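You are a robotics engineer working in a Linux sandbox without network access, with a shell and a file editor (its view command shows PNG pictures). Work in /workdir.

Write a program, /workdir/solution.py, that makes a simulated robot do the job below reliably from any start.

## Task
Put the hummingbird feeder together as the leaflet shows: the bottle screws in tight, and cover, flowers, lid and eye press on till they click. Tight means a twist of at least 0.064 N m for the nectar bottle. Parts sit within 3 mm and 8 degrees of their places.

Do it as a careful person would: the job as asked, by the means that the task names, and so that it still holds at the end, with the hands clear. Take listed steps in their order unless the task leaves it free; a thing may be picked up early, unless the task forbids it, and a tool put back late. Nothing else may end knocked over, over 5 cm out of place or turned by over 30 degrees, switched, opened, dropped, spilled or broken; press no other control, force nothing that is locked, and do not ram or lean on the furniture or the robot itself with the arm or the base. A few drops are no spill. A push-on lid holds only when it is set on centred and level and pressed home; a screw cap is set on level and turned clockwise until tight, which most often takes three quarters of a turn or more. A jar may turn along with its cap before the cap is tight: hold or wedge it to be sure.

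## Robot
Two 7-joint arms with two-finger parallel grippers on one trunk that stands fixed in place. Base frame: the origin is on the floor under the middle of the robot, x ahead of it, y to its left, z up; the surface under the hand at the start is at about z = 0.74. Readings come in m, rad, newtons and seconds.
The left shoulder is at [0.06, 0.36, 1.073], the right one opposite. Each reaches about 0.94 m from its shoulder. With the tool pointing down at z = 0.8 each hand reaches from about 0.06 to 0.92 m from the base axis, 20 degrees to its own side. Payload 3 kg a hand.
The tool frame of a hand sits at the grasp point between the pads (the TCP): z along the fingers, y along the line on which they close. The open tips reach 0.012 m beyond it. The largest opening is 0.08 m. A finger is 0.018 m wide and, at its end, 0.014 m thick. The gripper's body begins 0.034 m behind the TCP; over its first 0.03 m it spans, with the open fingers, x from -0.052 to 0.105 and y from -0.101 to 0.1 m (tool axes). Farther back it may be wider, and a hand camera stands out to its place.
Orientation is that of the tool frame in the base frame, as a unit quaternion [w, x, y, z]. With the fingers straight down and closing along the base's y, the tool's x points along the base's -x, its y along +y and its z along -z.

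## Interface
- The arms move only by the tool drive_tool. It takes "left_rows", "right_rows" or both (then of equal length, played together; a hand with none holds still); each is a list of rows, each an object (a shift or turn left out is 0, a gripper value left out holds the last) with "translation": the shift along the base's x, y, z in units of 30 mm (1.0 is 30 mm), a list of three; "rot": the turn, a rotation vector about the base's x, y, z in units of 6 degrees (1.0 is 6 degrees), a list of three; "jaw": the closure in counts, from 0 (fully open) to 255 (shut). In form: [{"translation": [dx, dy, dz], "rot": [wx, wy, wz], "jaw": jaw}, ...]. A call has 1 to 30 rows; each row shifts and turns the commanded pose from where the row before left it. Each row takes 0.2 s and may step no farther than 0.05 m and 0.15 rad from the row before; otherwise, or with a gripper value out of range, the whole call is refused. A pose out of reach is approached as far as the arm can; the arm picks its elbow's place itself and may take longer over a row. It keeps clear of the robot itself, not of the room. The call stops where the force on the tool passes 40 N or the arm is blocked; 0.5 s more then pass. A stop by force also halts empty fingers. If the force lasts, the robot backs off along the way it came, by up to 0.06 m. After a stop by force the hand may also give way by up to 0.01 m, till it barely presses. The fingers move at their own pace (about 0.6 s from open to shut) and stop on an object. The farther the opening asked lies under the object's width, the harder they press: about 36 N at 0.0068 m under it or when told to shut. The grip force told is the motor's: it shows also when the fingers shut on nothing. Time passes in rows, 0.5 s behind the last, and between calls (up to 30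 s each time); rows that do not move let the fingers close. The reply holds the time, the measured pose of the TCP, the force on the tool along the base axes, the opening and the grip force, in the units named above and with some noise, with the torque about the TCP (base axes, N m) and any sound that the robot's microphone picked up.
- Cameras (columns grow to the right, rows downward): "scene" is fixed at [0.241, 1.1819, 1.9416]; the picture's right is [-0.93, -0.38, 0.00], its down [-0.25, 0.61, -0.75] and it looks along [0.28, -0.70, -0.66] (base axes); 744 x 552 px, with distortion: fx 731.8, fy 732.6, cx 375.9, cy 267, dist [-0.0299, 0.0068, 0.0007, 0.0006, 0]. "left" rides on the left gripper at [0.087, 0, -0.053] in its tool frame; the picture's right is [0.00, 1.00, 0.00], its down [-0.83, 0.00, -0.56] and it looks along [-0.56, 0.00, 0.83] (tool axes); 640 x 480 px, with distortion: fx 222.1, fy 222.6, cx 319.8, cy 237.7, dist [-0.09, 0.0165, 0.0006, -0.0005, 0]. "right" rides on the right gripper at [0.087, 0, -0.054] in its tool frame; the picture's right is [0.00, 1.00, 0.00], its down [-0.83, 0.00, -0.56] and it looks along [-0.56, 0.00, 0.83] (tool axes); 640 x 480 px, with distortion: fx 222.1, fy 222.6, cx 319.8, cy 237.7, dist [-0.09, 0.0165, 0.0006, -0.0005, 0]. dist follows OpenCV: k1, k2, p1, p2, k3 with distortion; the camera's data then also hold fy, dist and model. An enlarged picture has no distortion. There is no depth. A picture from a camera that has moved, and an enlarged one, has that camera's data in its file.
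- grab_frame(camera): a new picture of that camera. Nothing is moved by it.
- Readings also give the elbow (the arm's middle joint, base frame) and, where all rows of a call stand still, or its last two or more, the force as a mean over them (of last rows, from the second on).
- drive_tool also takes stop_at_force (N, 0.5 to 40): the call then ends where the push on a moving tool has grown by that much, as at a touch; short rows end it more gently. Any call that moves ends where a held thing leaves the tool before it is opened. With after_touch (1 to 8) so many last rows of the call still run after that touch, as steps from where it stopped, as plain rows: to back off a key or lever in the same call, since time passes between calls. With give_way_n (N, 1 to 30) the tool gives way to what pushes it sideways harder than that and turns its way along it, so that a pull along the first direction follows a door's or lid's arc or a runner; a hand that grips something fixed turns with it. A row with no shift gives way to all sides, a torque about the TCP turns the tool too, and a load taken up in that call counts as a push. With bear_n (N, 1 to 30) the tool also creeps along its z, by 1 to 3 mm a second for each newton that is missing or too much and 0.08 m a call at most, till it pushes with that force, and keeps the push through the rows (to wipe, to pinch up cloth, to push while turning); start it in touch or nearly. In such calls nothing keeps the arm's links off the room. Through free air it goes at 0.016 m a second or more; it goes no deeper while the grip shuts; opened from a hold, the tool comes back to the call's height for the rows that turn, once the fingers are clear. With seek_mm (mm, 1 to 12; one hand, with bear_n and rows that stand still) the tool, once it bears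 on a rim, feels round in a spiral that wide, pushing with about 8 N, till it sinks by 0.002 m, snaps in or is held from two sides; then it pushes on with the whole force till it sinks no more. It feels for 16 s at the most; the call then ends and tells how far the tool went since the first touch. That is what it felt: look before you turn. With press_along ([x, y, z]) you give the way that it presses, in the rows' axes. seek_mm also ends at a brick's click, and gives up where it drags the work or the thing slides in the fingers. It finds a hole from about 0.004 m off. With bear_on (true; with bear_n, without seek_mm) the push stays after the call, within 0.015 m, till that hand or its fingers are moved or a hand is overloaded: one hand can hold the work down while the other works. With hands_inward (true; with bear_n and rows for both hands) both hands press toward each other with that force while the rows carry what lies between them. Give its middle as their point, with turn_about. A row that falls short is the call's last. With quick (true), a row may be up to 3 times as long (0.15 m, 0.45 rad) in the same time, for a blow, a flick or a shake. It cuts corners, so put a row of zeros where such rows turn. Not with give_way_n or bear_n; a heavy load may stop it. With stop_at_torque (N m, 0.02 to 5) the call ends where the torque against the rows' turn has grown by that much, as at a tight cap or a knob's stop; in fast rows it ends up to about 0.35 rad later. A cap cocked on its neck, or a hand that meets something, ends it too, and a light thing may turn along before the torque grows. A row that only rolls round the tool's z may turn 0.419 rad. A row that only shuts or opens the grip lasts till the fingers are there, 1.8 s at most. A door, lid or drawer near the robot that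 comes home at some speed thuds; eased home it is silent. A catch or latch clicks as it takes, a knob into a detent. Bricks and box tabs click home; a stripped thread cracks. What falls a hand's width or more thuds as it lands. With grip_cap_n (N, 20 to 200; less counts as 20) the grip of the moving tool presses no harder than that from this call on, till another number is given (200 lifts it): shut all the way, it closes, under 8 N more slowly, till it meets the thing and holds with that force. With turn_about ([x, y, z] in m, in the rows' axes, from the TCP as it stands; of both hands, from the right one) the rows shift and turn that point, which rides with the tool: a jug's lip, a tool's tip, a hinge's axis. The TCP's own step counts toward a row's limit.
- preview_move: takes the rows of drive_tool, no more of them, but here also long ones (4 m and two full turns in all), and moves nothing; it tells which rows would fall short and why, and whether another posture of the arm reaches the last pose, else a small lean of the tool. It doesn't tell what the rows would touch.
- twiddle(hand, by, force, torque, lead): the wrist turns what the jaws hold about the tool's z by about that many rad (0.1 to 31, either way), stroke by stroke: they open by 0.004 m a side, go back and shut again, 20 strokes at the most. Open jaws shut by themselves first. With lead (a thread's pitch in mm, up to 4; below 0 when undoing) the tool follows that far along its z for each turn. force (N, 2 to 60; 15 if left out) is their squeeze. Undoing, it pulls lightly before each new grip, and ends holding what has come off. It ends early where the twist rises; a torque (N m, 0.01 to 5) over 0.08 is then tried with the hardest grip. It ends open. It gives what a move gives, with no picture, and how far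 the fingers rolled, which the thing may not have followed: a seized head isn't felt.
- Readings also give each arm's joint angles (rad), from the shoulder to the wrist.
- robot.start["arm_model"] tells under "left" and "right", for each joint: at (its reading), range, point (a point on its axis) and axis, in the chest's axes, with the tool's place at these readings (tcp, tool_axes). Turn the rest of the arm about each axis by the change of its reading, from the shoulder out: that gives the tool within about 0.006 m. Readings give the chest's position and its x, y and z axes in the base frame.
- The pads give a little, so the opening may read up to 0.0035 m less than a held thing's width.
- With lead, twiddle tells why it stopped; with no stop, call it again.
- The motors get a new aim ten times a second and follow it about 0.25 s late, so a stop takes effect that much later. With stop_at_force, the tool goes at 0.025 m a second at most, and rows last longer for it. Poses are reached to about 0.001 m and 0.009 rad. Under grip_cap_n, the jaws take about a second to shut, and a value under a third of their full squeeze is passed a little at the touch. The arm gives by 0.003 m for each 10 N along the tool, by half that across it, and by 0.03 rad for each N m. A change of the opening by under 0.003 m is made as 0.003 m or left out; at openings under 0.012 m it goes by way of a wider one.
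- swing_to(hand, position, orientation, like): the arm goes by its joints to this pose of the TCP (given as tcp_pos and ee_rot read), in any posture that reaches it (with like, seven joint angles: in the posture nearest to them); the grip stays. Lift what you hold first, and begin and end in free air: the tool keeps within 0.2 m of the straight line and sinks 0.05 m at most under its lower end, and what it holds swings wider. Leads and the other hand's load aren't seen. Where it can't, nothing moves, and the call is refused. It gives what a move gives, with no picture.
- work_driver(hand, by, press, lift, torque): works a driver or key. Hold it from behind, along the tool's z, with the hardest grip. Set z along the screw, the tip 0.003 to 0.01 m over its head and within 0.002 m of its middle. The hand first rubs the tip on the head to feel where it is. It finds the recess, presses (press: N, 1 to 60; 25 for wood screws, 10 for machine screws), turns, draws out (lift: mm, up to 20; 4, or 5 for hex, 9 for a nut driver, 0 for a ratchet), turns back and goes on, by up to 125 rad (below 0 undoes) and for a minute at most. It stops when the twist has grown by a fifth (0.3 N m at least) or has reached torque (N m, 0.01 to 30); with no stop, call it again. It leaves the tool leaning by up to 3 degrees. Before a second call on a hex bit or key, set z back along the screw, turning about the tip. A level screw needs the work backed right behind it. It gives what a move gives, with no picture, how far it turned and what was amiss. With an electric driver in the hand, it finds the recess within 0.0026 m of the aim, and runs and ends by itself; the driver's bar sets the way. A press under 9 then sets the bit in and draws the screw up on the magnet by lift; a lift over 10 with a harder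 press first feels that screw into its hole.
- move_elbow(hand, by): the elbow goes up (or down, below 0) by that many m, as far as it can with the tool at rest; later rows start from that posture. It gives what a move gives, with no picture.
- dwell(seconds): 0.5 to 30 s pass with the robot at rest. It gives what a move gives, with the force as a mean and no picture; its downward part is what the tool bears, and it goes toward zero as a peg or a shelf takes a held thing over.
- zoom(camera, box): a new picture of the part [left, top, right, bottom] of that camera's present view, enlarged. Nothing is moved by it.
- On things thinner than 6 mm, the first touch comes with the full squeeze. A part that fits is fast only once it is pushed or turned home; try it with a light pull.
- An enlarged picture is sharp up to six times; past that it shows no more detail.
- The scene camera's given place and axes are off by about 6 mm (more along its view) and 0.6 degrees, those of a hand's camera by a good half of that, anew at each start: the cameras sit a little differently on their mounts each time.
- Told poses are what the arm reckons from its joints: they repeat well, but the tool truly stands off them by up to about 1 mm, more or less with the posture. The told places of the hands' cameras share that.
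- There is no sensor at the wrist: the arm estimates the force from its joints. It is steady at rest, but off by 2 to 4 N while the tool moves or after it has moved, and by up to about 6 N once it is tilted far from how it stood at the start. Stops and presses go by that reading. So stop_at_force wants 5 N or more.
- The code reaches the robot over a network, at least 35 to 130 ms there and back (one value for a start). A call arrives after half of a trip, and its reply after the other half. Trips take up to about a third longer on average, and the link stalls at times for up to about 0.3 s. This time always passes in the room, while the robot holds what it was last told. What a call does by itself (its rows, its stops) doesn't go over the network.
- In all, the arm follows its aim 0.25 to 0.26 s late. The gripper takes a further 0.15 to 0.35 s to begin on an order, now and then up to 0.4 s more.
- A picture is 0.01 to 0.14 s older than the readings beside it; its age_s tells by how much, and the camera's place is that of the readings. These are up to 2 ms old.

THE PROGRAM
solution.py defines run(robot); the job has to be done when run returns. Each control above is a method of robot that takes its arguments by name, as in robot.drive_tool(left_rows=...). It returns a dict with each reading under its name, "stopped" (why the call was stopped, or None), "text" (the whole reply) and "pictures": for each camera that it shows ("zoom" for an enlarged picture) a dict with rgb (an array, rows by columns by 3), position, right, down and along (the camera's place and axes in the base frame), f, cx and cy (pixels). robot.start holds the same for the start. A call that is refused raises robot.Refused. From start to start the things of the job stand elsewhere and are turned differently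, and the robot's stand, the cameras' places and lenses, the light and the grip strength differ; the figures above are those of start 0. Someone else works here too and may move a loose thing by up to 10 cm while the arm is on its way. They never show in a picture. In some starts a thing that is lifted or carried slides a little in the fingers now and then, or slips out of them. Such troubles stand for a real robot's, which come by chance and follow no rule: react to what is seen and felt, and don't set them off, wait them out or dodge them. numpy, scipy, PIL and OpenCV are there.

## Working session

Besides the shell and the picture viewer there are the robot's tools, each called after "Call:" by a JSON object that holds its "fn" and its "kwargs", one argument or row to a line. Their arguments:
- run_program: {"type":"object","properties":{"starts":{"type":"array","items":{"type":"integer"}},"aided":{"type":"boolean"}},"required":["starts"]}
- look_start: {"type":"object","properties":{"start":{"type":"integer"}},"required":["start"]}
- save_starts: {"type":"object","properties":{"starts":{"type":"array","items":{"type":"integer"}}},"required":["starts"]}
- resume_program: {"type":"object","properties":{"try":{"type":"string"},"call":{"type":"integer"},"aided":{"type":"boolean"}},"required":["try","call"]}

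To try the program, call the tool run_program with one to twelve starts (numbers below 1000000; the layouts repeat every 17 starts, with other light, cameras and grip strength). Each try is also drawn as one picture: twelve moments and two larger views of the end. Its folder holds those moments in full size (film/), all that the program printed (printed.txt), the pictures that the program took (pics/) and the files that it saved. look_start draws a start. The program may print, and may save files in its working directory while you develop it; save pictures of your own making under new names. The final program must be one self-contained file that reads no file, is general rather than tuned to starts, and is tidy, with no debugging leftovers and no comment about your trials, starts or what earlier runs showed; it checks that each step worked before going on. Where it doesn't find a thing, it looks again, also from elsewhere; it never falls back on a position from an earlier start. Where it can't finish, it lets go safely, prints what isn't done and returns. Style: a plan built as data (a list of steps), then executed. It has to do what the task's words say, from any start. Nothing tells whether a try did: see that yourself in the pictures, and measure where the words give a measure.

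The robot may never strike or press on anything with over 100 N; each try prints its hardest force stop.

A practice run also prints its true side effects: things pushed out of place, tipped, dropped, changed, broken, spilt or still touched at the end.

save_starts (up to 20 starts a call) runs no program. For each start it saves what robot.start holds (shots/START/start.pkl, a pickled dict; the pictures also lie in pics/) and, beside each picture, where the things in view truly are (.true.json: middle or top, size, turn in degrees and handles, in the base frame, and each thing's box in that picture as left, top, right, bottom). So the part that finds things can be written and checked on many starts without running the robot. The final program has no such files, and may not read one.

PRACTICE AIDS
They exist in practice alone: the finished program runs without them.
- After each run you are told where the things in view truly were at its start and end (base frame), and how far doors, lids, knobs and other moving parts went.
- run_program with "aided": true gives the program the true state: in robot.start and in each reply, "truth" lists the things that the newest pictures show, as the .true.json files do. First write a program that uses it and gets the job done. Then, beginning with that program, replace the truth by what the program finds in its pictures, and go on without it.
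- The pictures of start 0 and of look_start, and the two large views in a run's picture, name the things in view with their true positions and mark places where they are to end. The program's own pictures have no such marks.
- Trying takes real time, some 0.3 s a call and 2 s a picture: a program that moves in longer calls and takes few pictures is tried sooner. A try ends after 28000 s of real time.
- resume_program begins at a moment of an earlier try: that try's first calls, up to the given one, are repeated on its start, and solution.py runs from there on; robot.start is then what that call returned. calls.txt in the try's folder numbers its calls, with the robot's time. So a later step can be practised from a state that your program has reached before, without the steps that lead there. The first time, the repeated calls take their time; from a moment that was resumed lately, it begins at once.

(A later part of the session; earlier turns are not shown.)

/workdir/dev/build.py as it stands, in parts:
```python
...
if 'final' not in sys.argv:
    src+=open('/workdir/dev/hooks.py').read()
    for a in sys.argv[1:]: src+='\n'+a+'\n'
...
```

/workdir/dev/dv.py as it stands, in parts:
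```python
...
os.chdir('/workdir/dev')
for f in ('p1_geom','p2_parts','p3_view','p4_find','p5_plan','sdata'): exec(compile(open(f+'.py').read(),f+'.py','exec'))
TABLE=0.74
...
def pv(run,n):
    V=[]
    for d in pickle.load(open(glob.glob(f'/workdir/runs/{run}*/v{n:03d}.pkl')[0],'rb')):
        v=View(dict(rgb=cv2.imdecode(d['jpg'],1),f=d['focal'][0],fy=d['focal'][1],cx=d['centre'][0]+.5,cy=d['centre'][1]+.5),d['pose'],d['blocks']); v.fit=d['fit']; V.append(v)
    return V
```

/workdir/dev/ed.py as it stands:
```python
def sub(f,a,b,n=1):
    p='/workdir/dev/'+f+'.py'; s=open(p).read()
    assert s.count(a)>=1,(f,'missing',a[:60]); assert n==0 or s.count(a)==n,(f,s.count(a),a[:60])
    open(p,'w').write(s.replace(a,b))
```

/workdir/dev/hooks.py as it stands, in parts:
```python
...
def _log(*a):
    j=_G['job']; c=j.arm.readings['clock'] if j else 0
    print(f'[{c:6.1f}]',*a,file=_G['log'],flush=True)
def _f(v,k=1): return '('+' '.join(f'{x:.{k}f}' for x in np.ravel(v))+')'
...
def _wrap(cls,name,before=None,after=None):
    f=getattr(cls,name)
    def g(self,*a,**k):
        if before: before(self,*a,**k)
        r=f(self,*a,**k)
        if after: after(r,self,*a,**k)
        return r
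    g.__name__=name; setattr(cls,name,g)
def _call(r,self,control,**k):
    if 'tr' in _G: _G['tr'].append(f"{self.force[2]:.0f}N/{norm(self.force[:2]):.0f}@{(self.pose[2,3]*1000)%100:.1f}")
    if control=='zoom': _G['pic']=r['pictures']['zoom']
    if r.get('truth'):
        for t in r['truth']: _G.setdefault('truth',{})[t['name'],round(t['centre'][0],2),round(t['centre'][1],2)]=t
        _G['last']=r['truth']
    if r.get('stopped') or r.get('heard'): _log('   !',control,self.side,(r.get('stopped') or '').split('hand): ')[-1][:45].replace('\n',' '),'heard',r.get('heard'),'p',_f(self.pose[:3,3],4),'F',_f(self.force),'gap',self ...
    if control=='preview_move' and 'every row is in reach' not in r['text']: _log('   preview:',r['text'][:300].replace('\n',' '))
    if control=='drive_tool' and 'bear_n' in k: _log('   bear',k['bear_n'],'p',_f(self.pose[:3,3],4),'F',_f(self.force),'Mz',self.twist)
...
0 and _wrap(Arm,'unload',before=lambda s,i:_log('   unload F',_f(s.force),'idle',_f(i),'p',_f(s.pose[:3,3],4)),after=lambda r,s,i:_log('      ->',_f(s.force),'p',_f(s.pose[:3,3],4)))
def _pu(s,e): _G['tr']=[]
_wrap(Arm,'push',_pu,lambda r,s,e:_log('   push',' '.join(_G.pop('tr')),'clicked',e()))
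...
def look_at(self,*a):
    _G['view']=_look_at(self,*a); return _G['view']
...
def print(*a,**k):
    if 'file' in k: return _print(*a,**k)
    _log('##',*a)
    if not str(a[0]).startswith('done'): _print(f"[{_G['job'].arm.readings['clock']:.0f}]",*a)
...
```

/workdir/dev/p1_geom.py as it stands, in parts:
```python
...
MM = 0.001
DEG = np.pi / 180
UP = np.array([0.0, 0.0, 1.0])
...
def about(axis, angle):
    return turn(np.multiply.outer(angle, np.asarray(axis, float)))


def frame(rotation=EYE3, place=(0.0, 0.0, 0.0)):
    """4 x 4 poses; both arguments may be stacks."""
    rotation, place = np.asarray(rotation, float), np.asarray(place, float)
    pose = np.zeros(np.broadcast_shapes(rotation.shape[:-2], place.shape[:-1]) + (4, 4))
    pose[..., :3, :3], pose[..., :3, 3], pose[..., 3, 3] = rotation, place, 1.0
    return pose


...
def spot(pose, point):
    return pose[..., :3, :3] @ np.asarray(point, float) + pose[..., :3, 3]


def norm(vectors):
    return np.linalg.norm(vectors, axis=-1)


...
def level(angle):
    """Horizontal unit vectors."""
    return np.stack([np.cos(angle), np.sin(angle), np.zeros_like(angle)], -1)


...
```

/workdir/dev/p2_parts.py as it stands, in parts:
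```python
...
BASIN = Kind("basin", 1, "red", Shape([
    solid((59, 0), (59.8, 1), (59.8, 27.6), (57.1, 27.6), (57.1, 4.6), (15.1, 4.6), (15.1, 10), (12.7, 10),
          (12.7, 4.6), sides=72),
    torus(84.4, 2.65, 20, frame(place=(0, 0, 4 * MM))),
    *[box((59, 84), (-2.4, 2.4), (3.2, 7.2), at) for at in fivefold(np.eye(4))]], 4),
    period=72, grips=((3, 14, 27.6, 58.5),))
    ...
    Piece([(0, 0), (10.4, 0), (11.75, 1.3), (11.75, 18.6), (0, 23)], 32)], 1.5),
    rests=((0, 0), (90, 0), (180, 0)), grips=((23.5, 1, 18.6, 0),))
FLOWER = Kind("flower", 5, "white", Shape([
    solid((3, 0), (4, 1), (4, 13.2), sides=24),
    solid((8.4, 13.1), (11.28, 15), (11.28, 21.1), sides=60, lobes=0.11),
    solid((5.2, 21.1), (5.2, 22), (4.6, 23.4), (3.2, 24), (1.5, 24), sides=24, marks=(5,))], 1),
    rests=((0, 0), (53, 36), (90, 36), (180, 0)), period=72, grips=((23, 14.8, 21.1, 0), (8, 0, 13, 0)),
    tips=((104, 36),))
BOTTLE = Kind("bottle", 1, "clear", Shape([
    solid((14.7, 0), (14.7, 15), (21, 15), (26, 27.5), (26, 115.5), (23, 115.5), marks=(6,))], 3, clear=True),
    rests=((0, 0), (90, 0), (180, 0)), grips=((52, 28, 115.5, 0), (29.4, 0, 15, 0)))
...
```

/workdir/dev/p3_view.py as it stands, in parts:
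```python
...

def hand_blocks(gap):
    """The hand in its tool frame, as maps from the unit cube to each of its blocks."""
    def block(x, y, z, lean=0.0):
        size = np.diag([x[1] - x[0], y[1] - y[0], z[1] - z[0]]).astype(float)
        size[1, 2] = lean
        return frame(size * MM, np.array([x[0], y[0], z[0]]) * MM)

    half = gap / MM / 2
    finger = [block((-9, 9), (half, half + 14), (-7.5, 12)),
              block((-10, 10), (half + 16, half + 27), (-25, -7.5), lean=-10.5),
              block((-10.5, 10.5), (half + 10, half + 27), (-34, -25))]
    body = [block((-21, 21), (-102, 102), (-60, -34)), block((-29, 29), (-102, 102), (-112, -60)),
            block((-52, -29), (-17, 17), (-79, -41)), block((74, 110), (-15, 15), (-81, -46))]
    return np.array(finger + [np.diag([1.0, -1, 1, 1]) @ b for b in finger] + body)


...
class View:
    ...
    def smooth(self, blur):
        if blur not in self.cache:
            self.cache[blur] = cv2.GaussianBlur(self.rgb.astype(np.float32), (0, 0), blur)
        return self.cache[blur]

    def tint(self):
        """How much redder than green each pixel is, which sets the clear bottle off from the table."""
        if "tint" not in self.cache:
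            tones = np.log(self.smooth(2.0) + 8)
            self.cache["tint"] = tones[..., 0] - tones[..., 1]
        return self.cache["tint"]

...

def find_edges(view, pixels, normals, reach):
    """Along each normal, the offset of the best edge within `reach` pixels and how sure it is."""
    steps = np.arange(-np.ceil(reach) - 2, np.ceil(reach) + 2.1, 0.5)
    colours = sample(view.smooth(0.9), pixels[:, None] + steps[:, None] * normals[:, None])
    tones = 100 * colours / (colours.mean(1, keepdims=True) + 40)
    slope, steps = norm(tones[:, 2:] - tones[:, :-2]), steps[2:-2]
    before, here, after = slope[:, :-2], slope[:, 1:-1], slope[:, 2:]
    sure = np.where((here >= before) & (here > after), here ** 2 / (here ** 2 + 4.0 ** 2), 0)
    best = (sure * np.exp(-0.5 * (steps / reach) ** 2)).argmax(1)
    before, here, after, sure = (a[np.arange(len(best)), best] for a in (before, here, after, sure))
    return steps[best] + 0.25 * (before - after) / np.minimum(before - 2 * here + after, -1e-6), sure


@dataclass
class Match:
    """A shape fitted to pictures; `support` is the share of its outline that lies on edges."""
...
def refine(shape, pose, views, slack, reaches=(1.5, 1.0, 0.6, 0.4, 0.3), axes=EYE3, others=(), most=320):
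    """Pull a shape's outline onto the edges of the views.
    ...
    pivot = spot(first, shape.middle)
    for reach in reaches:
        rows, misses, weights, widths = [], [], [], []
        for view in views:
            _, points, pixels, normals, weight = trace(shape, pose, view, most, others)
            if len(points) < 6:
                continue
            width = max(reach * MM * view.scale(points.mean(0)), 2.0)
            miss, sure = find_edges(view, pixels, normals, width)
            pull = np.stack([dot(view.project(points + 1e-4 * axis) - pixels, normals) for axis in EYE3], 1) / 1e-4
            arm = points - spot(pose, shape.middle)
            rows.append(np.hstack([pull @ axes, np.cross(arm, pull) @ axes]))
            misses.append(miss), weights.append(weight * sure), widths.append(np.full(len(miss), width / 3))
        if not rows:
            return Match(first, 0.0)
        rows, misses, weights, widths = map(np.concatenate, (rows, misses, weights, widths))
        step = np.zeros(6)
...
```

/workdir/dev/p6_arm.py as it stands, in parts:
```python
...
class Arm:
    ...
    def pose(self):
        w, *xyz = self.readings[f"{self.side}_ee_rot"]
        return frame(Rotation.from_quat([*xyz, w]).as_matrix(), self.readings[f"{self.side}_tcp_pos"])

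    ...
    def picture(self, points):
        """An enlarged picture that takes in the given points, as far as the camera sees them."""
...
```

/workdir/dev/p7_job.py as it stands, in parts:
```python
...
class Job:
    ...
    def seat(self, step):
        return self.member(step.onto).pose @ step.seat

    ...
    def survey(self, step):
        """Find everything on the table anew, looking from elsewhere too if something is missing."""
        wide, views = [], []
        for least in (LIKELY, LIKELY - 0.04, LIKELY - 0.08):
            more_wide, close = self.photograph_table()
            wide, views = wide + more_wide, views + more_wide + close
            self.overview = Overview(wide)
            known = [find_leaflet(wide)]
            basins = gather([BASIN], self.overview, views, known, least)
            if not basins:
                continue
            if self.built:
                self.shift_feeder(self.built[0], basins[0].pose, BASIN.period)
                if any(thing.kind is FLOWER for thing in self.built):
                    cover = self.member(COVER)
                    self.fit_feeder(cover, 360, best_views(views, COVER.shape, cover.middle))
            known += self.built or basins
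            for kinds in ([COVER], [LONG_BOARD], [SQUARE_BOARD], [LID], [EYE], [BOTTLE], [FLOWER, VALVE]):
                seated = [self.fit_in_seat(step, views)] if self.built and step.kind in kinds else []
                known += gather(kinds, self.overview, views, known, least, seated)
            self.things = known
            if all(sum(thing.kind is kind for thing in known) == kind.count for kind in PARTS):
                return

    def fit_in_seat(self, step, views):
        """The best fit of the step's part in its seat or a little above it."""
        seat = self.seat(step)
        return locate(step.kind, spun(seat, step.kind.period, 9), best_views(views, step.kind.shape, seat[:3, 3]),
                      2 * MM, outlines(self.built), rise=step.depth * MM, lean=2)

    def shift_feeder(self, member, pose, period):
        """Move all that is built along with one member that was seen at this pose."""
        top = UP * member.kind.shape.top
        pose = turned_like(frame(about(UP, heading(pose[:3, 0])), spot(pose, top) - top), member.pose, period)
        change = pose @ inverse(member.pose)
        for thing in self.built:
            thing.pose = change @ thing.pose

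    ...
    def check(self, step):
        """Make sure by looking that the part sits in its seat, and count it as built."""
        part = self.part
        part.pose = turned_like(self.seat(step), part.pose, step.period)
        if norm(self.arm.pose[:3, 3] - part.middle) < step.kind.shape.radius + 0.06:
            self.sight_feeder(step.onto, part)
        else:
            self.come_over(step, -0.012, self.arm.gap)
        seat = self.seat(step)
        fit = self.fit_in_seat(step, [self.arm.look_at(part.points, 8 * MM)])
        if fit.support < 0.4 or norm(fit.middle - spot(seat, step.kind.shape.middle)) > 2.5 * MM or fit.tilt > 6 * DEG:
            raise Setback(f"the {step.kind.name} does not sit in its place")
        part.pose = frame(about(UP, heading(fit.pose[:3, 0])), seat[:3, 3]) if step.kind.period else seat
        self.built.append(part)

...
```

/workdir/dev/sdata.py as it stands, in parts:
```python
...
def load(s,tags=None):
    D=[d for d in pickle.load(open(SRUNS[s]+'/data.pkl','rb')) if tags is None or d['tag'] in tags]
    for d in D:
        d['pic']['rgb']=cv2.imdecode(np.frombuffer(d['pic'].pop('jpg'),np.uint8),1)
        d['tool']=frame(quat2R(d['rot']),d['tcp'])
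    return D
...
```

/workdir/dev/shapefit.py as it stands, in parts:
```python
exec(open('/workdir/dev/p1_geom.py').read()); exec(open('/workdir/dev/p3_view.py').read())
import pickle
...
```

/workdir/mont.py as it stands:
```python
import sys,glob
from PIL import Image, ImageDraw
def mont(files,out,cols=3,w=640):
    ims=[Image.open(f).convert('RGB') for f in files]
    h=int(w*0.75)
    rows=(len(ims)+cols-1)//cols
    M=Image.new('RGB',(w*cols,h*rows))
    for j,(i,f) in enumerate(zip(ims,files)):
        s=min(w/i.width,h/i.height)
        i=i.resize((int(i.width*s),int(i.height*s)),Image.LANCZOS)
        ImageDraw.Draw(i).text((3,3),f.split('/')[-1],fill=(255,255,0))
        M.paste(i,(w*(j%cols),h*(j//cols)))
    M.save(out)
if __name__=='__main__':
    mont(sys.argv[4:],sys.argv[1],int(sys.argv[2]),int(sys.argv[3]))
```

```bash
cd /workdir; ./lg 025_start34 385 447 200; grep -n -E "^ *(3[5-9][0-9])" runs/025_start34/calls.txt | awk '{ if ($0 ~ /4[234][0-9]\./) print }' | cut -c1-200 | head -50; grep -h "^.*take " runs/025_start3[458]/log.txt runs/025_start44/log.txt | cut -c1-150 | grep -E "bottle|eye"
```

```text
[ 386.0]    feel short=1.2 (0.4 0.1 1.2) F (0.8 -0.2 3.7)
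[ 394.9]    #56 locate cover n=13 sup=0.80 d=(-0.1 0.6 0.5) at=(0.5901 0.1228 0.7771) tilt=0.0 yaw=15
[ 400.2]    feel short=1.1 (0.2 -0.1 1.1) F (0.9 0.9 4.8)
[ 401.8]    ! drive_tool left  heard snap p (0.6142 0.0860 0.7993) F (1.2 2.0 10.7) gap 0.0
[ 402.5]    push 9N/2@0.4 11N/2@99.3 1N/2@99.3 clicked True
[ 403.3]    #57 locate cover n=13 sup=0.80 d=(-0.0 -0.8 0.2) at=(0.5901 0.1221 0.7768) tilt=0.1 yaw=15
[ 403.3]    #58 locate flower n=9 sup=0.85 d=(-0.2 0.4 0.0) at=(0.6131 0.0864 0.7753) tilt=0.2 yaw=-57
[ 403.3] ## done: press flower 5 into the cover
[ 411.1] take bottle at (0.758 -0.346 0.766) tilt 90 right score 8.1 tilts (27 -63) w=0.052000000000000005 goal (0.590 0.122 0.784) 0
[ 416.4]    #59 locate bottle n=1 sup=0.56 d=(1.2 0.0 1.2) at=(0.7588 -0.3460 0.7671) tilt=90.2 yaw=-64
[ 416.4]    #60 locate bottle n=68 sup=0.56 d=(-17.7 -42.8 1.2) at=(0.7588 -0.3460 0.7670) tilt=90.2 yaw=-61
[ 421.0]    settle left (-0.5 -0.9 0.0) 0.39
[ 422.6]    feel short=0.6 (-0.2 0.6 0.0) F (-3.0 1.5 -2.4)
[ 424.4]    hold (92.0 -0.0 52.3) gap 0.0511
[ 428.6]    #61 held sup=0.67 d=(0.1 0.8 -0.3) rot=(-0.3 0.2 0.2)
[ 428.6]    #62 locate cover n=13 sup=0.77 d=(1.7 -1.1 1.2) at=(0.5918 0.1210 0.7778) tilt=0.0 yaw=15
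[ 432.7]    settle left (-0.8 -1.9 -0.4) 0.57
[ 433.7]    feel short=9.4 (-0.9 -1.6 9.2) F (-1.6 1.4 0.3)
[ 434.6]    #63 held sup=0.67 d=(0.0 0.0 -0.2) rot=(-0.1 0.4 -0.1)
[ 434.6]    #64 locate cover n=13 sup=0.79 d=(-0.2 0.1 0.9) at=(0.5916 0.1210 0.7775) tilt=0.1 yaw=15
[ 438.7]    settle left (-1.2 -1.4 0.6) 0.30
[ 440.1]    feel short=4.7 (0.1 -2.6 3.9) F (0.8 3.6 0.6)
[ 446.2] ## setback: the right arm was stopped on its way
[ 411.1] take bottle at (0.758 -0.346 0.766) tilt 90 right score 8.1 tilts (27 -63) w=0.052000000000000005 goal (0.590 0.122 0.784) 0
[ 683.6] take hanging eye at (0.677 -0.019 0.747) tilt 100 right score 6.0 tilts (19 -81) w=0.015 goal (0.591 0.119 0.902) 0
[  32.5] take bottle at (0.855 -0.078 0.766) tilt 90 right score 9.0 tilts (18 18) w=0.052000000000000005 goal (0.590 -0.062 0.766) 90
[ 452.4] take bottle at (0.590 -0.121 0.766) tilt 90 right score 8.1 tilts (-18 72) w=0.052000000000000005 goal (0.699 0.074 0.783) 0
[ 646.5] take hanging eye at (0.858 -0.313 0.747) tilt 100 right score 6.3 tilts (-19 81) w=0.015 goal (0.702 0.076 0.902) 0
[ 364.8] take bottle at (0.877 0.140 0.766) tilt 89 left score 8.4 tilts (-20 -0) w=0.0294 goal (0.679 0.096 0.766) 90
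[ 395.4] take bottle at (0.720 0.054 0.766) tilt 90 right score 7.5 tilts (-21 72) w=0.052000000000000005 goal (0.591 0.145 0.784) 0
[ 626.1] take hanging eye at (0.543 -0.031 0.747) tilt 100 right score 5.4 tilts (-10 90) w=0.015 goal (0.592 0.144 0.902) 0
[ 687.1] take bottle at (0.840 -0.324 0.766) tilt 90 right score 5.5 tilts (-20 81) w=0.052000000000000005 goal (0.676 0.035 0.785) 0
[ 871.6] take hanging eye at (0.609 -0.137 0.747) tilt 100 left score 9.5 tilts (1 1) w=0.015 goal (0.570 -0.063 0.752) 101
[ 894.7] take hanging eye at (0.570 -0.090 0.748) tilt 101 left score 6.7 tilts (29 -72) w=0.015 goal (0.676 0.035 0.906) 0
```

```bash
cd /workdir; ls runs/025_start34 | grep -v -E "^[ov][0-9]" ; ls runs/025_start34/film; python mont.py /tmp/a.png 3 530 runs/025_start34/o0{61,62,63,64}.jpg runs/025_start34/film/*446*  runs/025_start34/o101.jpg
```

```text
calls.txt
film
film.png
log.txt
pics
printed.txt
solution.py
00_0s.png
01_24s.png
02_80s.png
03_104s.png
04_131s.png
05_164s.png
06_231s.png
07_291s.png
08_359s.png
09_446s.png
10_642s.png
11_728s.png
```

View /tmp/a.png

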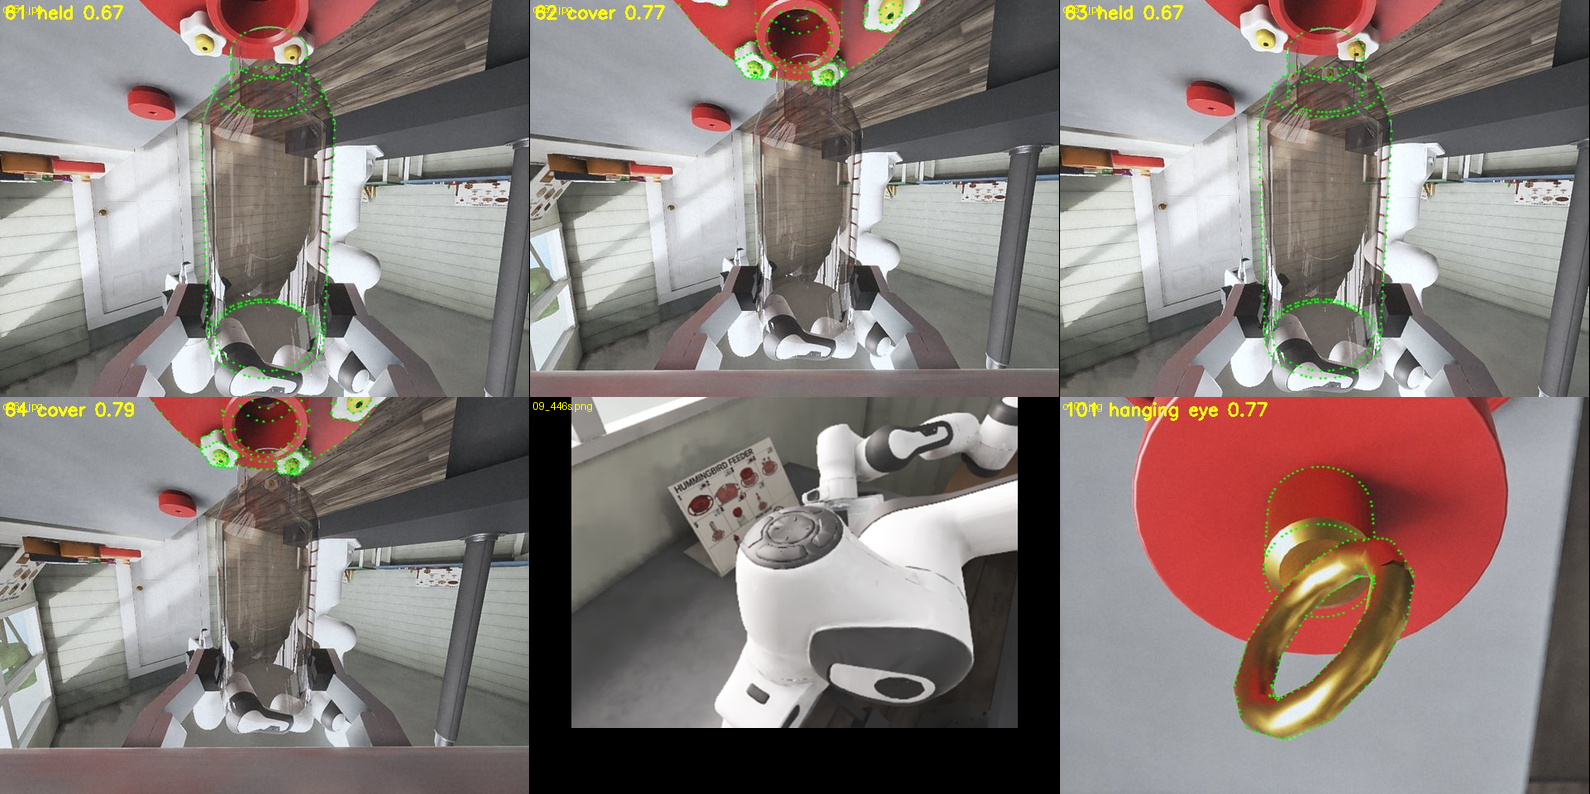

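```bash
cd /workdir; head -3 runs/025_start34/calls.txt | cut -c1-300; awk '$0 ~ /(42[4-9]|43[0-9]|44[0-9])\.[0-9] s/' runs/025_start34/calls.txt | cut -c1-260 | head -40
```

```text
1 0.1 s grab_frame
2 0.1 s grab_frame
3 2.5 s drive_tool
324 424.4 s drive_tool
325 428.6 s drive_tool
326 428.7 s zoom
327 429.0 s zoom
328 431.0 s drive_tool
329 431.8 s drive_tool
330 432.7 s drive_tool
331 433.7 s drive_tool
332 434.6 s drive_tool
333 434.7 s zoom
334 434.9 s zoom
335 437.0 s drive_tool
336 437.9 s drive_tool
337 438.7 s drive_tool
338 440.1 s drive_tool
339 441.3 s drive_tool
340 442.4 s drive_tool
341 443.2 s drive_tool
342 444.2 s drive_tool
343 446.2 s drive_tool
344 447.0 s drive_tool
345 448.1 s drive_tool
346 448.9 s drive_tool
```

```bash
cd /workdir; cat > solution.py <<'E'
import numpy as np
def run(robot):
    r=robot.dwell(seconds=0.5)
    print(r['right_tcp_pos'],r['right_joint angles'],r['right_elbow'])
    for d in ((0,0,-.3),(0,0,-.3),(0,0,.3),(0,0,.3)):
        p=robot.preview_move(right_rows=[{'translation':list(d)}]*1)
        print('PRE',p['text'][:300])
        r=robot.drive_tool(right_rows=[{'translation':list(d)}]*1)
        print(r['right_tcp_pos'],r['right_joint angles'],r['right_elbow'],r['stopped'])
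        print(r['text'][:200])
E
python - <<'E'
import pickle
s=pickle.load(open('/workdir/shots/0/start.pkl','rb'))
for j in s['arm_model']['right']['joints'] if 'joints' in s['arm_model']['right'] else [s['arm_model']['right']]: print(j)
E
```

```text
{'at': [0.08692, -0.03054, 0.06266, 2.13611, 0.00279, 1.03533, 0.14905], 'range': [[-2.86234, 2.86234], [-1.72788, 1.72788], [-2.86234, 2.86234], [0.10472, 3.03687], [-2.86234, 2.86234], [-0.57596, 3.12414], [-3.64774, 2.07694]], 'point': [[0.06, -0.36, 0.0], [0.06, -0.36, 0.0], [0.0504, -0.3608, 0.3159], [0.1319, -0.3485, 0.3184], [0.5002, -0.2933, 0.1937], [0.5002, -0.2933, 0.1937], [0.5873, -0.2803, 0.0867]], 'axis': [[0.0, 0.0, 1.0], [-0.0868, 0.9962, 0.0], [-0.0304, -0.0027, 0.9995], [-0.1489, 0.9888, -0.0019], [0.8509, 0.1272, -0.5096], [-0.1475, 0.9891, 0.0005], [0.0006, 0.0006, -1.0]], 'slides': [False, False, False, False, False, False, False], 'tcp': [0.5874, -0.2802, -0.0133], 'tool_axes': [[-1.0, 0.0009, -0.0006], [0.0009, 1.0, 0.0006], [0.0006, 0.0006, -1.0]]}
```

Call:
{"fn": "resume_program", "kwargs": {
  "try": "025_start34",
  "call": 327,
  "aided": true
}}

```text
start 34: the program ran to its end; ended at 434 s after 9 calls; force stops 0; side effects: feeder bottle is still touched; picture: runs/026_start34/film.png
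truly, at the start (base frame, m): feeder basin middle [0.74, 0.09, 0.754], turned -90.0 degrees; float valve middle [0.874, 0.33, 0.751], turned -119.0 degrees; feeder cover middle [0.736, 0.262, 0.757], turned -174.0 degrees; feeder flower middle [0.546, -0.083, 0.752], turned 72.0 degrees; feeder flower middle [0.769, -0.175, 0.752], turned 87.0 degrees; feeder flower middle [0.617, 0.002, 0.752], turned 42.0 degrees; feeder flower middle [0.869, -0.028, 0.752], turned 28.0 degrees; feeder flower middle [0.802, -0.207, 0.752], turned 61.0 degrees; nectar bottle middle [0.758, -0.346, 0.766], turned -48.0 degrees; bottle lid middle [0.57, 0.353, 0.751], turned 38.0 degrees; hanging eye middle [0.681, -0.05, 0.747], turned -111.0 degrees; parts board middle [0.651, -0.146, 0.751], turned -100.0 degrees
truly, at the end (base frame, m): feeder basin middle [0.59, 0.122, 0.754], turned -129.0 degrees; float valve middle [0.591, 0.122, 0.755], turned -27.0 degrees; feeder cover middle [0.59, 0.122, 0.777], turned 159.0 degrees; feeder flower middle [0.593, 0.165, 0.775], turned 106.0 degrees; feeder flower middle [0.613, 0.086, 0.775], turned 33.0 degrees; feeder flower middle [0.632, 0.133, 0.775], turned 33.0 degrees; feeder flower middle [0.55, 0.137, 0.775], turned -39.0 degrees; feeder flower middle [0.563, 0.089, 0.775], turned 104.0 degrees; nectar bottle middle [0.592, 0.114, 0.871], turned -48.0 degrees; bottle lid middle [0.57, 0.353, 0.751], turned 38.0 degrees; hanging eye middle [0.681, -0.05, 0.747], turned -111.0 degrees; parts board middle [0.651, -0.146, 0.751], turned -100.0 degrees; parts board middle [0.82, -0.125, 0.751], turned -90.0 degrees; leaflet middle [1.024, 0.0, 0.873], turned -94.0 degrees
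[0.5961, 0.1115, 0.9207] [2.859, -1.669, -1.602, 1.299, -0.581, 1.293, -1.482] [0.3849, -0.3691, 1.04]
PRE every row is in reach
[0.5963, 0.1117, 0.9113] [2.862, -1.679, -1.609, 1.292, -0.585, 1.29, -1.492] [0.3838, -0.3679, 1.036] None
clock: 430.9
left_tcp_pos: [0.4793, 0.4996, 1.0304]
left_ee_rot: [0.002, -0.001, 1.0, -0.001]
left_wrist_force: [0.6, -0.3, 1.2]
left_ft_torque: [0.27, 0.25, -0.03]
left_finger_gap: 0.0
left_grip_forc
PRE every row is in reach
[0.5972, 0.1103, 0.903] [2.857, -1.669, -1.637, 1.299, -0.564, 1.267, -1.508] [0.384, -0.369, 1.0369] None
clock: 431.8
left_tcp_pos: [0.4793, 0.4997, 1.0303]
left_ee_rot: [0.002, -0.001, 1.0, -0.001]
left_wrist_force: [0.6, -0.5, 0.8]
left_ft_torque: [0.32, 0.26, 0.01]
left_finger_gap: 0.0
left_grip_force
PRE every row is in reach
[0.5965, 0.1113, 0.9117] [2.861, -1.686, -1.6, 1.292, -0.599, 1.293, -1.487] [0.3839, -0.3679, 1.034] None
clock: 432.7
left_tcp_pos: [0.4793, 0.4997, 1.0303]
left_ee_rot: [0.002, -0.001, 1.0, -0.001]
left_wrist_force: [0.9, -0.1, 1.0]
left_ft_torque: [0.25, 0.28, -0.01]
left_finger_gap: 0.0
left_grip_forc
PRE every row is in reach
[0.5962, 0.1115, 0.92] [2.859, -1.656, -1.613, 1.3, -0.567, 1.286, -1.487] [0.3852, -0.3691, 1.0421] None
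clock: 433.5
left_tcp_pos: [0.4793, 0.4996, 1.0303]
left_ee_rot: [0.002, -0.001, 1.0, -0.001]
left_wrist_force: [1.0, -0.2, 0.9]
left_ft_torque: [0.28, 0.29, -0.01]
left_finger_gap: 0.0
left_grip_forc
```

```bash
cd /workdir; cat > solution.py <<'E'
import numpy as np
def run(robot):
    def show(t,r): print(t,r['clock'],r['right_tcp_pos'],r['right_joint angles'],r['right_elbow'],r['stopped'])
    show('0',robot.dwell(seconds=0.5))
    for by in (0.1,0.3):
        try:
            r=robot.move_elbow(hand='right',by=by); show('elbow',r); print([l for l in r['text'].split('\n') if not l.startswith(('left_','right_','clock','chest'))])
        except robot.Refused as e: print('refused',e)
        for d in ((0,0,-.3),(0,0,-.3),(0,0,.3),(0,0,.3)):
            show('mv',robot.drive_tool(right_rows=[{'translation':list(d)}]*1))
E
```

```text
(no output)
```

Call:
{"fn": "resume_program", "kwargs": {
  "try": "025_start34",
  "call": 327,
  "aided": true
}}

```text
start 34: the program ran to its end; ended at 438 s after 11 calls; force stops 0; side effects: feeder bottle is still touched; picture: runs/027_start34/film.png
truly, at the start (base frame, m): feeder basin middle [0.74, 0.09, 0.754], turned -90.0 degrees; float valve middle [0.874, 0.33, 0.751], turned -119.0 degrees; feeder cover middle [0.736, 0.262, 0.757], turned -174.0 degrees; feeder flower middle [0.546, -0.083, 0.752], turned 72.0 degrees; feeder flower middle [0.769, -0.175, 0.752], turned 87.0 degrees; feeder flower middle [0.617, 0.002, 0.752], turned 42.0 degrees; feeder flower middle [0.869, -0.028, 0.752], turned 28.0 degrees; feeder flower middle [0.802, -0.207, 0.752], turned 61.0 degrees; nectar bottle middle [0.758, -0.346, 0.766], turned -48.0 degrees; bottle lid middle [0.57, 0.353, 0.751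], turned 38.0 degrees; hanging eye middle [0.681, -0.05, 0.747], turned -111.0 degrees; parts board middle [0.651, -0.146, 0.751], turned -100.0 degrees
truly, at the end (base frame, m): feeder basin middle [0.59, 0.122, 0.754], turned -129.0 degrees; feeder cover middle [0.59, 0.122, 0.777], turned 159.0 degrees; feeder flower middle [0.593, 0.165, 0.775], turned 106.0 degrees; feeder flower middle [0.613, 0.086, 0.775], turned 33.0 degrees; feeder flower middle [0.632, 0.133, 0.775], turned 33.0 degrees; feeder flower middle [0.55, 0.137, 0.775], turned -39.0 degrees; feeder flower middle [0.563, 0.089, 0.775], turned 104.0 degrees; nectar bottle middle [0.593, 0.114, 0.872], turned -48.0 degrees; bottle lid middle [0.57, 0.353, 0.751], turned 38.0 degrees; hanging eye middle [0.681, -0.05, 0.747], turned -111.0 degrees; parts board middle [0.651, -0.146, 0.751], turned -100.0 degrees; parts board middle [0.82, -0.125, 0.751], turned -90.0 degrees; leaflet middle [1.024, 0.0, 0.873], turned -94.0 degrees
0 430.0 [0.5962, 0.1116, 0.9206] [2.859, -1.669, -1.602, 1.299, -0.581, 1.293, -1.482] [0.3851, -0.3689, 1.0398] None
elbow 430.9 [0.5961, 0.1116, 0.9204] [2.859, -1.651, -1.62, 1.3, -0.557, 1.285, -1.492] [0.3848, -0.3689, 1.0441] None
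['right hand out of reach, approached as far as the arm can: row 1']
mv 431.7 [0.5964, 0.1112, 0.9114] [2.859, -1.689, -1.597, 1.293, -0.602, 1.293, -1.485] [0.3842, -0.3679, 1.0329] None
mv 432.5 [0.5964, 0.111, 0.903] [2.862, -1.721, -1.581, 1.283, -0.635, 1.304, -1.482] [0.3829, -0.367, 1.025] None
mv 433.4 [0.5965, 0.1109, 0.9118] [2.861, -1.688, -1.597, 1.292, -0.6, 1.295, -1.485] [0.384, -0.3681, 1.034] None
mv 434.2 [0.5965, 0.1114, 0.92] [2.859, -1.658, -1.613, 1.299, -0.565, 1.288, -1.489] [0.3849, -0.3692, 1.0421] None
elbow 435.0 [0.5967, 0.1114, 0.9207] [2.861, -1.658, -1.613, 1.297, -0.565, 1.29, -1.489] [0.3851, -0.368, 1.0419] None
['right hand out of reach, approached as far as the arm can: row 1']
mv 435.8 [0.5957, 0.1108, 0.9115] [2.857, -1.667, -1.621, 1.299, -0.571, 1.283, -1.497] [0.385, -0.369, 1.0379] None
mv 436.7 [0.5959, 0.1104, 0.9026] [2.861, -1.719, -1.583, 1.288, -0.635, 1.3, -1.482] [0.383, -0.3679, 1.025] None
mv 437.5 [0.5963, 0.1115, 0.9117] [2.861, -1.689, -1.595, 1.293, -0.604, 1.293, -1.484] [0.384, -0.3681, 1.033] None
mv 438.2 [0.5964, 0.1114, 0.9206] [2.859, -1.658, -1.611, 1.299, -0.567, 1.288, -1.487] [0.385, -0.3692, 1.0418] None
```

```bash
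cd /workdir/dev; cat > h1.py <<'E'
exec(open('dv.py').read())
import re
rows=[]
for f in sorted(glob.glob('/workdir/runs/02[1-5]*/log.txt')):
    run=f.split('/')[3]
    for m in re.finditer(r'#(\d+) locate bottle n=1 sup=([\d.]+).*tilt=([\d.]+)',open(f).read()):
        if float(m[3])>45: rows.append((run,int(m[1]),float(m[2])))
src=open('p3_view.py').read()
ims=[]
for run,n,s in rows:
    v=pv(run,n)[0]; out=[]
    for k in (4,2.5,1.5):
        exec(src[src.index('def find_edges'):src.index('@dataclass\nclass Match')].replace('4.0 ** 2',f'{k} ** 2'))
        good=refine(BOTTLE.shape,v.fit,[v],(2,2,1,1,1,2),(1,.6,.4))
        rng=np.random.default_rng(0); bad=[]
        for i in range(10):
            c=spot(v.fit,BOTTLE.shape.middle)
            p=frame(place=c+level(np.array(rng.uniform(0,6.3)))*0.02)@frame(about(UP,rng.uniform(0.5,5.8)))@frame(place=-c)@v.fit
            bad.append(refine(BOTTLE.shape,p,[v],(5,5,1,.5,.5,10),(5,4,2.5,1.5,.8)).support)
        out.append(f'k={k}: {good.support:.2f} / {max(bad):.2f}')
    g=v.smooth(0.9); t=100*g/(g.mean((0,1))+40); noise=np.median(norm(t[:,1:]-t[:,:-1]))
    print(run,n,s,'mean',int(v.rgb.mean()),f'noise {noise:.2f}',' | '.join(out))
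E
python h1.py
```

```text
023_start37 61 0.68 mean 110 noise 0.88 k=4: 0.68 / 0.24 | k=2.5: 0.75 / 0.31 | k=1.5: 0.81 / 0.45
023_start38 42 0.65 mean 120 noise 0.53 k=4: 0.63 / 0.21 | k=2.5: 0.74 / 0.28 | k=1.5: 0.80 / 0.35
023_start38 44 0.7 mean 109 noise 0.60 k=4: 0.70 / 0.26 | k=2.5: 0.77 / 0.32 | k=1.5: 0.82 / 0.43
023_start38 46 0.45 mean 123 noise 0.60 k=4: 0.47 / 0.22 | k=2.5: 0.53 / 0.29 | k=1.5: 0.60 / 0.37
023_start40 46 0.45 mean 84 noise 0.40 k=4: 0.45 / 0.12 | k=2.5: 0.56 / 0.16 | k=1.5: 0.65 / 0.25
024_start37 46 0.67 mean 118 noise 0.85 k=4: 0.66 / 0.22 | k=2.5: 0.73 / 0.31 | k=1.5: 0.79 / 0.45
024_start38 46 0.59 mean 122 noise 0.50 k=4: 0.60 / 0.23 | k=2.5: 0.68 / 0.31 | k=1.5: 0.74 / 0.37
024_start38 48 0.58 mean 108 noise 0.44 k=4: 0.58 / 0.20 | k=2.5: 0.67 / 0.26 | k=1.5: 0.73 / 0.34
024_start38 50 0.64 mean 128 noise 0.37 k=4: 0.63 / 0.20 | k=2.5: 0.73 / 0.26 | k=1.5: 0.79 / 0.31
024_start40 46 0.46 mean 79 noise 0.40 k=4: 0.46 / 0.12 | k=2.5: 0.57 / 0.18 | k=1.5: 0.66 / 0.26
024_start42 56 0.67 mean 103 noise 0.86 k=4: 0.66 / 0.23 | k=2.5: 0.74 / 0.31 | k=1.5: 0.80 / 0.40
024_start42 58 0.6 mean 110 noise 0.82 k=4: 0.60 / 0.28 | k=2.5: 0.70 / 0.36 | k=1.5: 0.78 / 0.46
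024_start44 46 0.6 mean 133 noise 0.49 k=4: 0.60 / 0.18 | k=2.5: 0.68 / 0.25 | k=1.5: 0.76 / 0.32
024_start44 48 0.61 mean 157 noise 0.42 k=4: 0.62 / 0.19 | k=2.5: 0.69 / 0.22 | k=1.5: 0.76 / 0.31
024_start44 50 0.67 mean 136 noise 0.77 k=4: 0.67 / 0.22 | k=2.5: 0.75 / 0.30 | k=1.5: 0.81 / 0.42
025_start34 59 0.56 mean 97 noise 0.60 k=4: 0.55 / 0.19 | k=2.5: 0.65 / 0.25 | k=1.5: 0.73 / 0.35
025_start35 1 0.55 mean 76 noise 0.88 k=4: 0.54 / 0.22 | k=2.5: 0.65 / 0.33 | k=1.5: 0.73 / 0.44
025_start35 3 0.58 mean 84 noise 0.92 k=4: 0.58 / 0.27 | k=2.5: 0.67 / 0.34 | k=1.5: 0.75 / 0.44
025_start35 59 0.63 mean 93 noise 0.75 k=4: 0.58 / 0.22 | k=2.5: 0.65 / 0.27 | k=1.5: 0.71 / 0.38
025_start38 53 0.63 mean 116 noise 0.54 k=4: 0.64 / 0.23 | k=2.5: 0.73 / 0.29 | k=1.5: 0.79 / 0.39
025_start38 55 0.68 mean 117 noise 0.53 k=4: 0.68 / 0.31 | k=2.5: 0.75 / 0.36 | k=1.5: 0.81 / 0.43
025_start38 57 0.65 mean 117 noise 0.44 k=4: 0.65 / 0.25 | k=2.5: 0.72 / 0.31 | k=1.5: 0.77 / 0.35
025_start39 61 0.31 mean 94 noise 0.36 k=4: 0.31 / 0.11 | k=2.5: 0.42 / 0.14 | k=1.5: 0.53 / 0.22
025_start39 63 0.35 mean 95 noise 0.36 k=4: 0.35 / 0.09 | k=2.5: 0.46 / 0.13 | k=1.5: 0.58 / 0.20
025_start39 65 0.39 mean 94 noise 0.35 k=4: 0.37 / 0.09 | k=2.5: 0.47 / 0.14 | k=1.5: 0.58 / 0.20
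025_start39 67 0.38 mean 87 noise 0.36 k=4: 0.36 / 0.09 | k=2.5: 0.47 / 0.13 | k=1.5: 0.58 / 0.20
025_start44 67 0.62 mean 112 noise 0.52 k=4: 0.62 / 0.19 | k=2.5: 0.71 / 0.20 | k=1.5: 0.78 / 0.31
```

```bash
cd /workdir/dev; cat > e1.py <<'E'
from ed import sub
sub('p3_view','''    def tint(self):''','''    def faintest(self):
        """The contrast at which an edge stands out from the grain of this picture."""
        if "faintest" not in self.cache:
            tones = 100 * self.smooth(0.9)[::4] / (self.rgb.mean((0, 1)) + 40)
            self.cache["faintest"] = np.clip(4.5 * np.median(norm(np.diff(tones, axis=1))), 1.6, CONTRAST)
        return self.cache["faintest"]

    def tint(self):''')
sub('p3_view','''def hand_blocks(gap):''','''CONTRAST = 4.0  # of an edge that is as likely real as not, in per cent for each pixel


def hand_blocks(gap):''')
sub('p3_view','def find_edges(view, pixels, normals, reach):','def find_edges(view, pixels, normals, reach, faint):')
sub('p3_view','''    sure = np.where((here >= before) & (here > after), here ** 2 / (here ** 2 + 4.0 ** 2), 0)''','''    contrast = view.faintest() if faint else CONTRAST
    sure = np.where((here >= before) & (here > after), here ** 2 / (here ** 2 + contrast ** 2), 0)''')
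s=open('p3_view.py').read(); s=s.replace('find_edges(view, pixels, normals, width)','find_edges(view, pixels, normals, width, shape.clear)'); open('p3_view.py','w').write(s)
sub('p2_parts','''    rests=((0, 0), (90, 0), (180, 0)), grips=((23.5, 1, 18.6, 0),))''','''    rests=((0, 0), (90, 0), (180, 0)), grips=((23.5, 1, 18.6, 0),), tips=((27, 0), (117, 0)))''')
sub('p7_job','''                self.shift_feeder(self.built[0], basins[0].pose, BASIN.period)
                if any(thing.kind is FLOWER for thing in self.built):''','''                moved = norm(basins[0].middle - self.built[0].middle) > 5 * MM
                self.shift_feeder(self.built[0], basins[0].pose, BASIN.period)
                if moved and any(thing.kind is FLOWER for thing in self.built):''')
sub('p7_job','''        if fit.support < 0.4 or norm(fit.middle - spot(seat, step.kind.shape.middle)) > 2.5 * MM or fit.tilt > 6 * DEG:''','''        off, ray = fit.middle - spot(seat, step.kind.shape.middle), fit.middle - view.eye
        off -= ray * min(off[2], 0) / ray[2]  # it cannot be under its seat: one picture tells depth poorly
        if fit.support < 0.4 or norm(off) > 2.5 * MM or fit.tilt > 6 * DEG:''')
sub('p7_job','''        seat = self.seat(step)
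        fit = self.fit_in_seat(step, [self.arm.look_at(part.points, 8 * MM)])''','''        seat, view = self.seat(step), self.arm.look_at(part.points, 8 * MM)
        fit = self.fit_in_seat(step, [view])''')
s=open('hooks.py').read()
s=s.replace("def _pu(s,e)","""def _jt(r,s,*a,**k):
    q=np.array(s.readings[f'{s.side}_joint angles']); _log('   joints',s.side[0],_f(q,2),'elbow',_f(s.readings[f'{s.side}_elbow'],2),'tcp',_f(s.pose[:3,3],2),'z',_f(s.pose[:3,2],1))
_wrap(Arm,'travel',after=_jt)
def _pu(s,e)""")
s=s.replace("    if control=='preview_move'","    if control!='preview_move' and 'out of reach' in r.get('text',''): _log('   ! out of reach',_f(self.readings[f'{self.side}_joint angles'],2))\n    if control=='preview_move'")
open('hooks.py','w').write(s)
E
python e1.py; cat g5.py; sed -n 1,40p f7.py
```

```text
exec(open('/workdir/dev/dv.py').read())
for f in ('p6_arm','p7_job'): exec(compile(open(f+'.py').read(),f+'.py','exec'))
class OV: inset=Overview.inset
class Sim(Job):
    def __init__(s,K,lo,hi):
        s.things,s.built,s.misses,s.out=K,[],0,[]; s.overview=OV(); s.overview.low,s.overview.high=lo,hi
    def show(s,part,tr,tag):
        t=[np.degrees(angle_between(p[:3,2],-UP))*(1 if p[2,0]>0 else -1) for p in (tr.take,tr.put)]
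        easy=tag=='' and tr.score>7.8 and max(map(abs,t))<30
        s.out.append(part.kind.name.split()[-1][:2]+tag+('' if easy else f"{tr.side[0]}{tr.score:.1f}({t[0]:.0f},{t[1]:.0f})"))
    def relocate(s,part,plans,finish=None):
        tr=next(iter(plans)); part.pose=tr.goal
        s.show(part,tr,(f"^{finish.keywords['height']*1000:.0f}" if part.kind is EYE else '') if finish else f'>{np.degrees(part.tilt):.0f}'+(f'@{part.middle[0]:.2f},{part.middle[1]:.2f}' if part.kind is BASIN else ''))
        if abs(np.degrees(part.tilt)-104)<2 and part.kind is FLOWER: part.pose=resting(part.kind.shape,turn(unit(swing(part.pose[:3,2],UP))*14*DEG)@part.pose[:3,:3],np.array([*part.middle[:2],TABLE]))
    def drag(s,part):
        relief=s.relief(part); plans=drags(part,relief,s.overview)[:12]
        plans.sort(key=lambda plan: not Planner(Thing(part.kind, plan.goal), relief).can_take())
        if not plans: raise Setback('no drag')
        s.show(part,plans[0],'DRAG'); part.pose=plans[0].goal
def sim(K,lo,hi,name):
    t0=time.time(); j=Sim(K,lo,hi)
    try:
        for st in PLAN:
            st.actions[0](j,st)
            if st.onto: j.part.pose=turned_like(j.seat(st),j.part.pose,st.period); j.built.append(j.part)
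    except Setback as e: j.out.append('FAIL '+st.title+': '+str(e))
    print(name,' '.join(j.out),f'{time.time()-t0:.0f}s',flush=True); return j
if __name__=='__main__':
    for L in [int(a) for a in sys.argv[1:]]: sim(*layout(L),f'L{L}')
exec(open('/workdir/dev/dv.py').read())
for s in [int(a) for a in sys.argv[1:]] or sorted(SRUNS):
    V=sviews(s); T=alltruth(s); t0=time.time()
    W=[v for v in V if v.tag=='wide']; O=Overview(W)
    known=[find_leaflet(W)]
    for kinds in ([BASIN],[COVER],[LONG_BOARD],[SQUARE_BOARD],[LID],[EYE],[BOTTLE],[FLOWER,VALVE]):
        known+=gather(kinds,O,V,known,LIKELY)
    out=[]
    for th in known[1:]:
        if any(tk(t) is th.kind for t in T):
            d,t=nearest(T,th)
            if d>0.003 or abs(np.degrees(th.tilt)-t['tilt'])>4 or th.support<0.58: out.append(f"{th.kind.name} {d*1000:.0f} {np.degrees(th.tilt):.0f}/{t['tilt']} {th.support:.2f}")
    print(s,len(known),f'{time.time()-t0:.0f}s',out,flush=True)
    pickle.dump(([(k.kind.name,k.pose,k.support) for k in known],O.low,O.high),open(f'/workdir/dev/known{s%17}.pkl','wb'))
```

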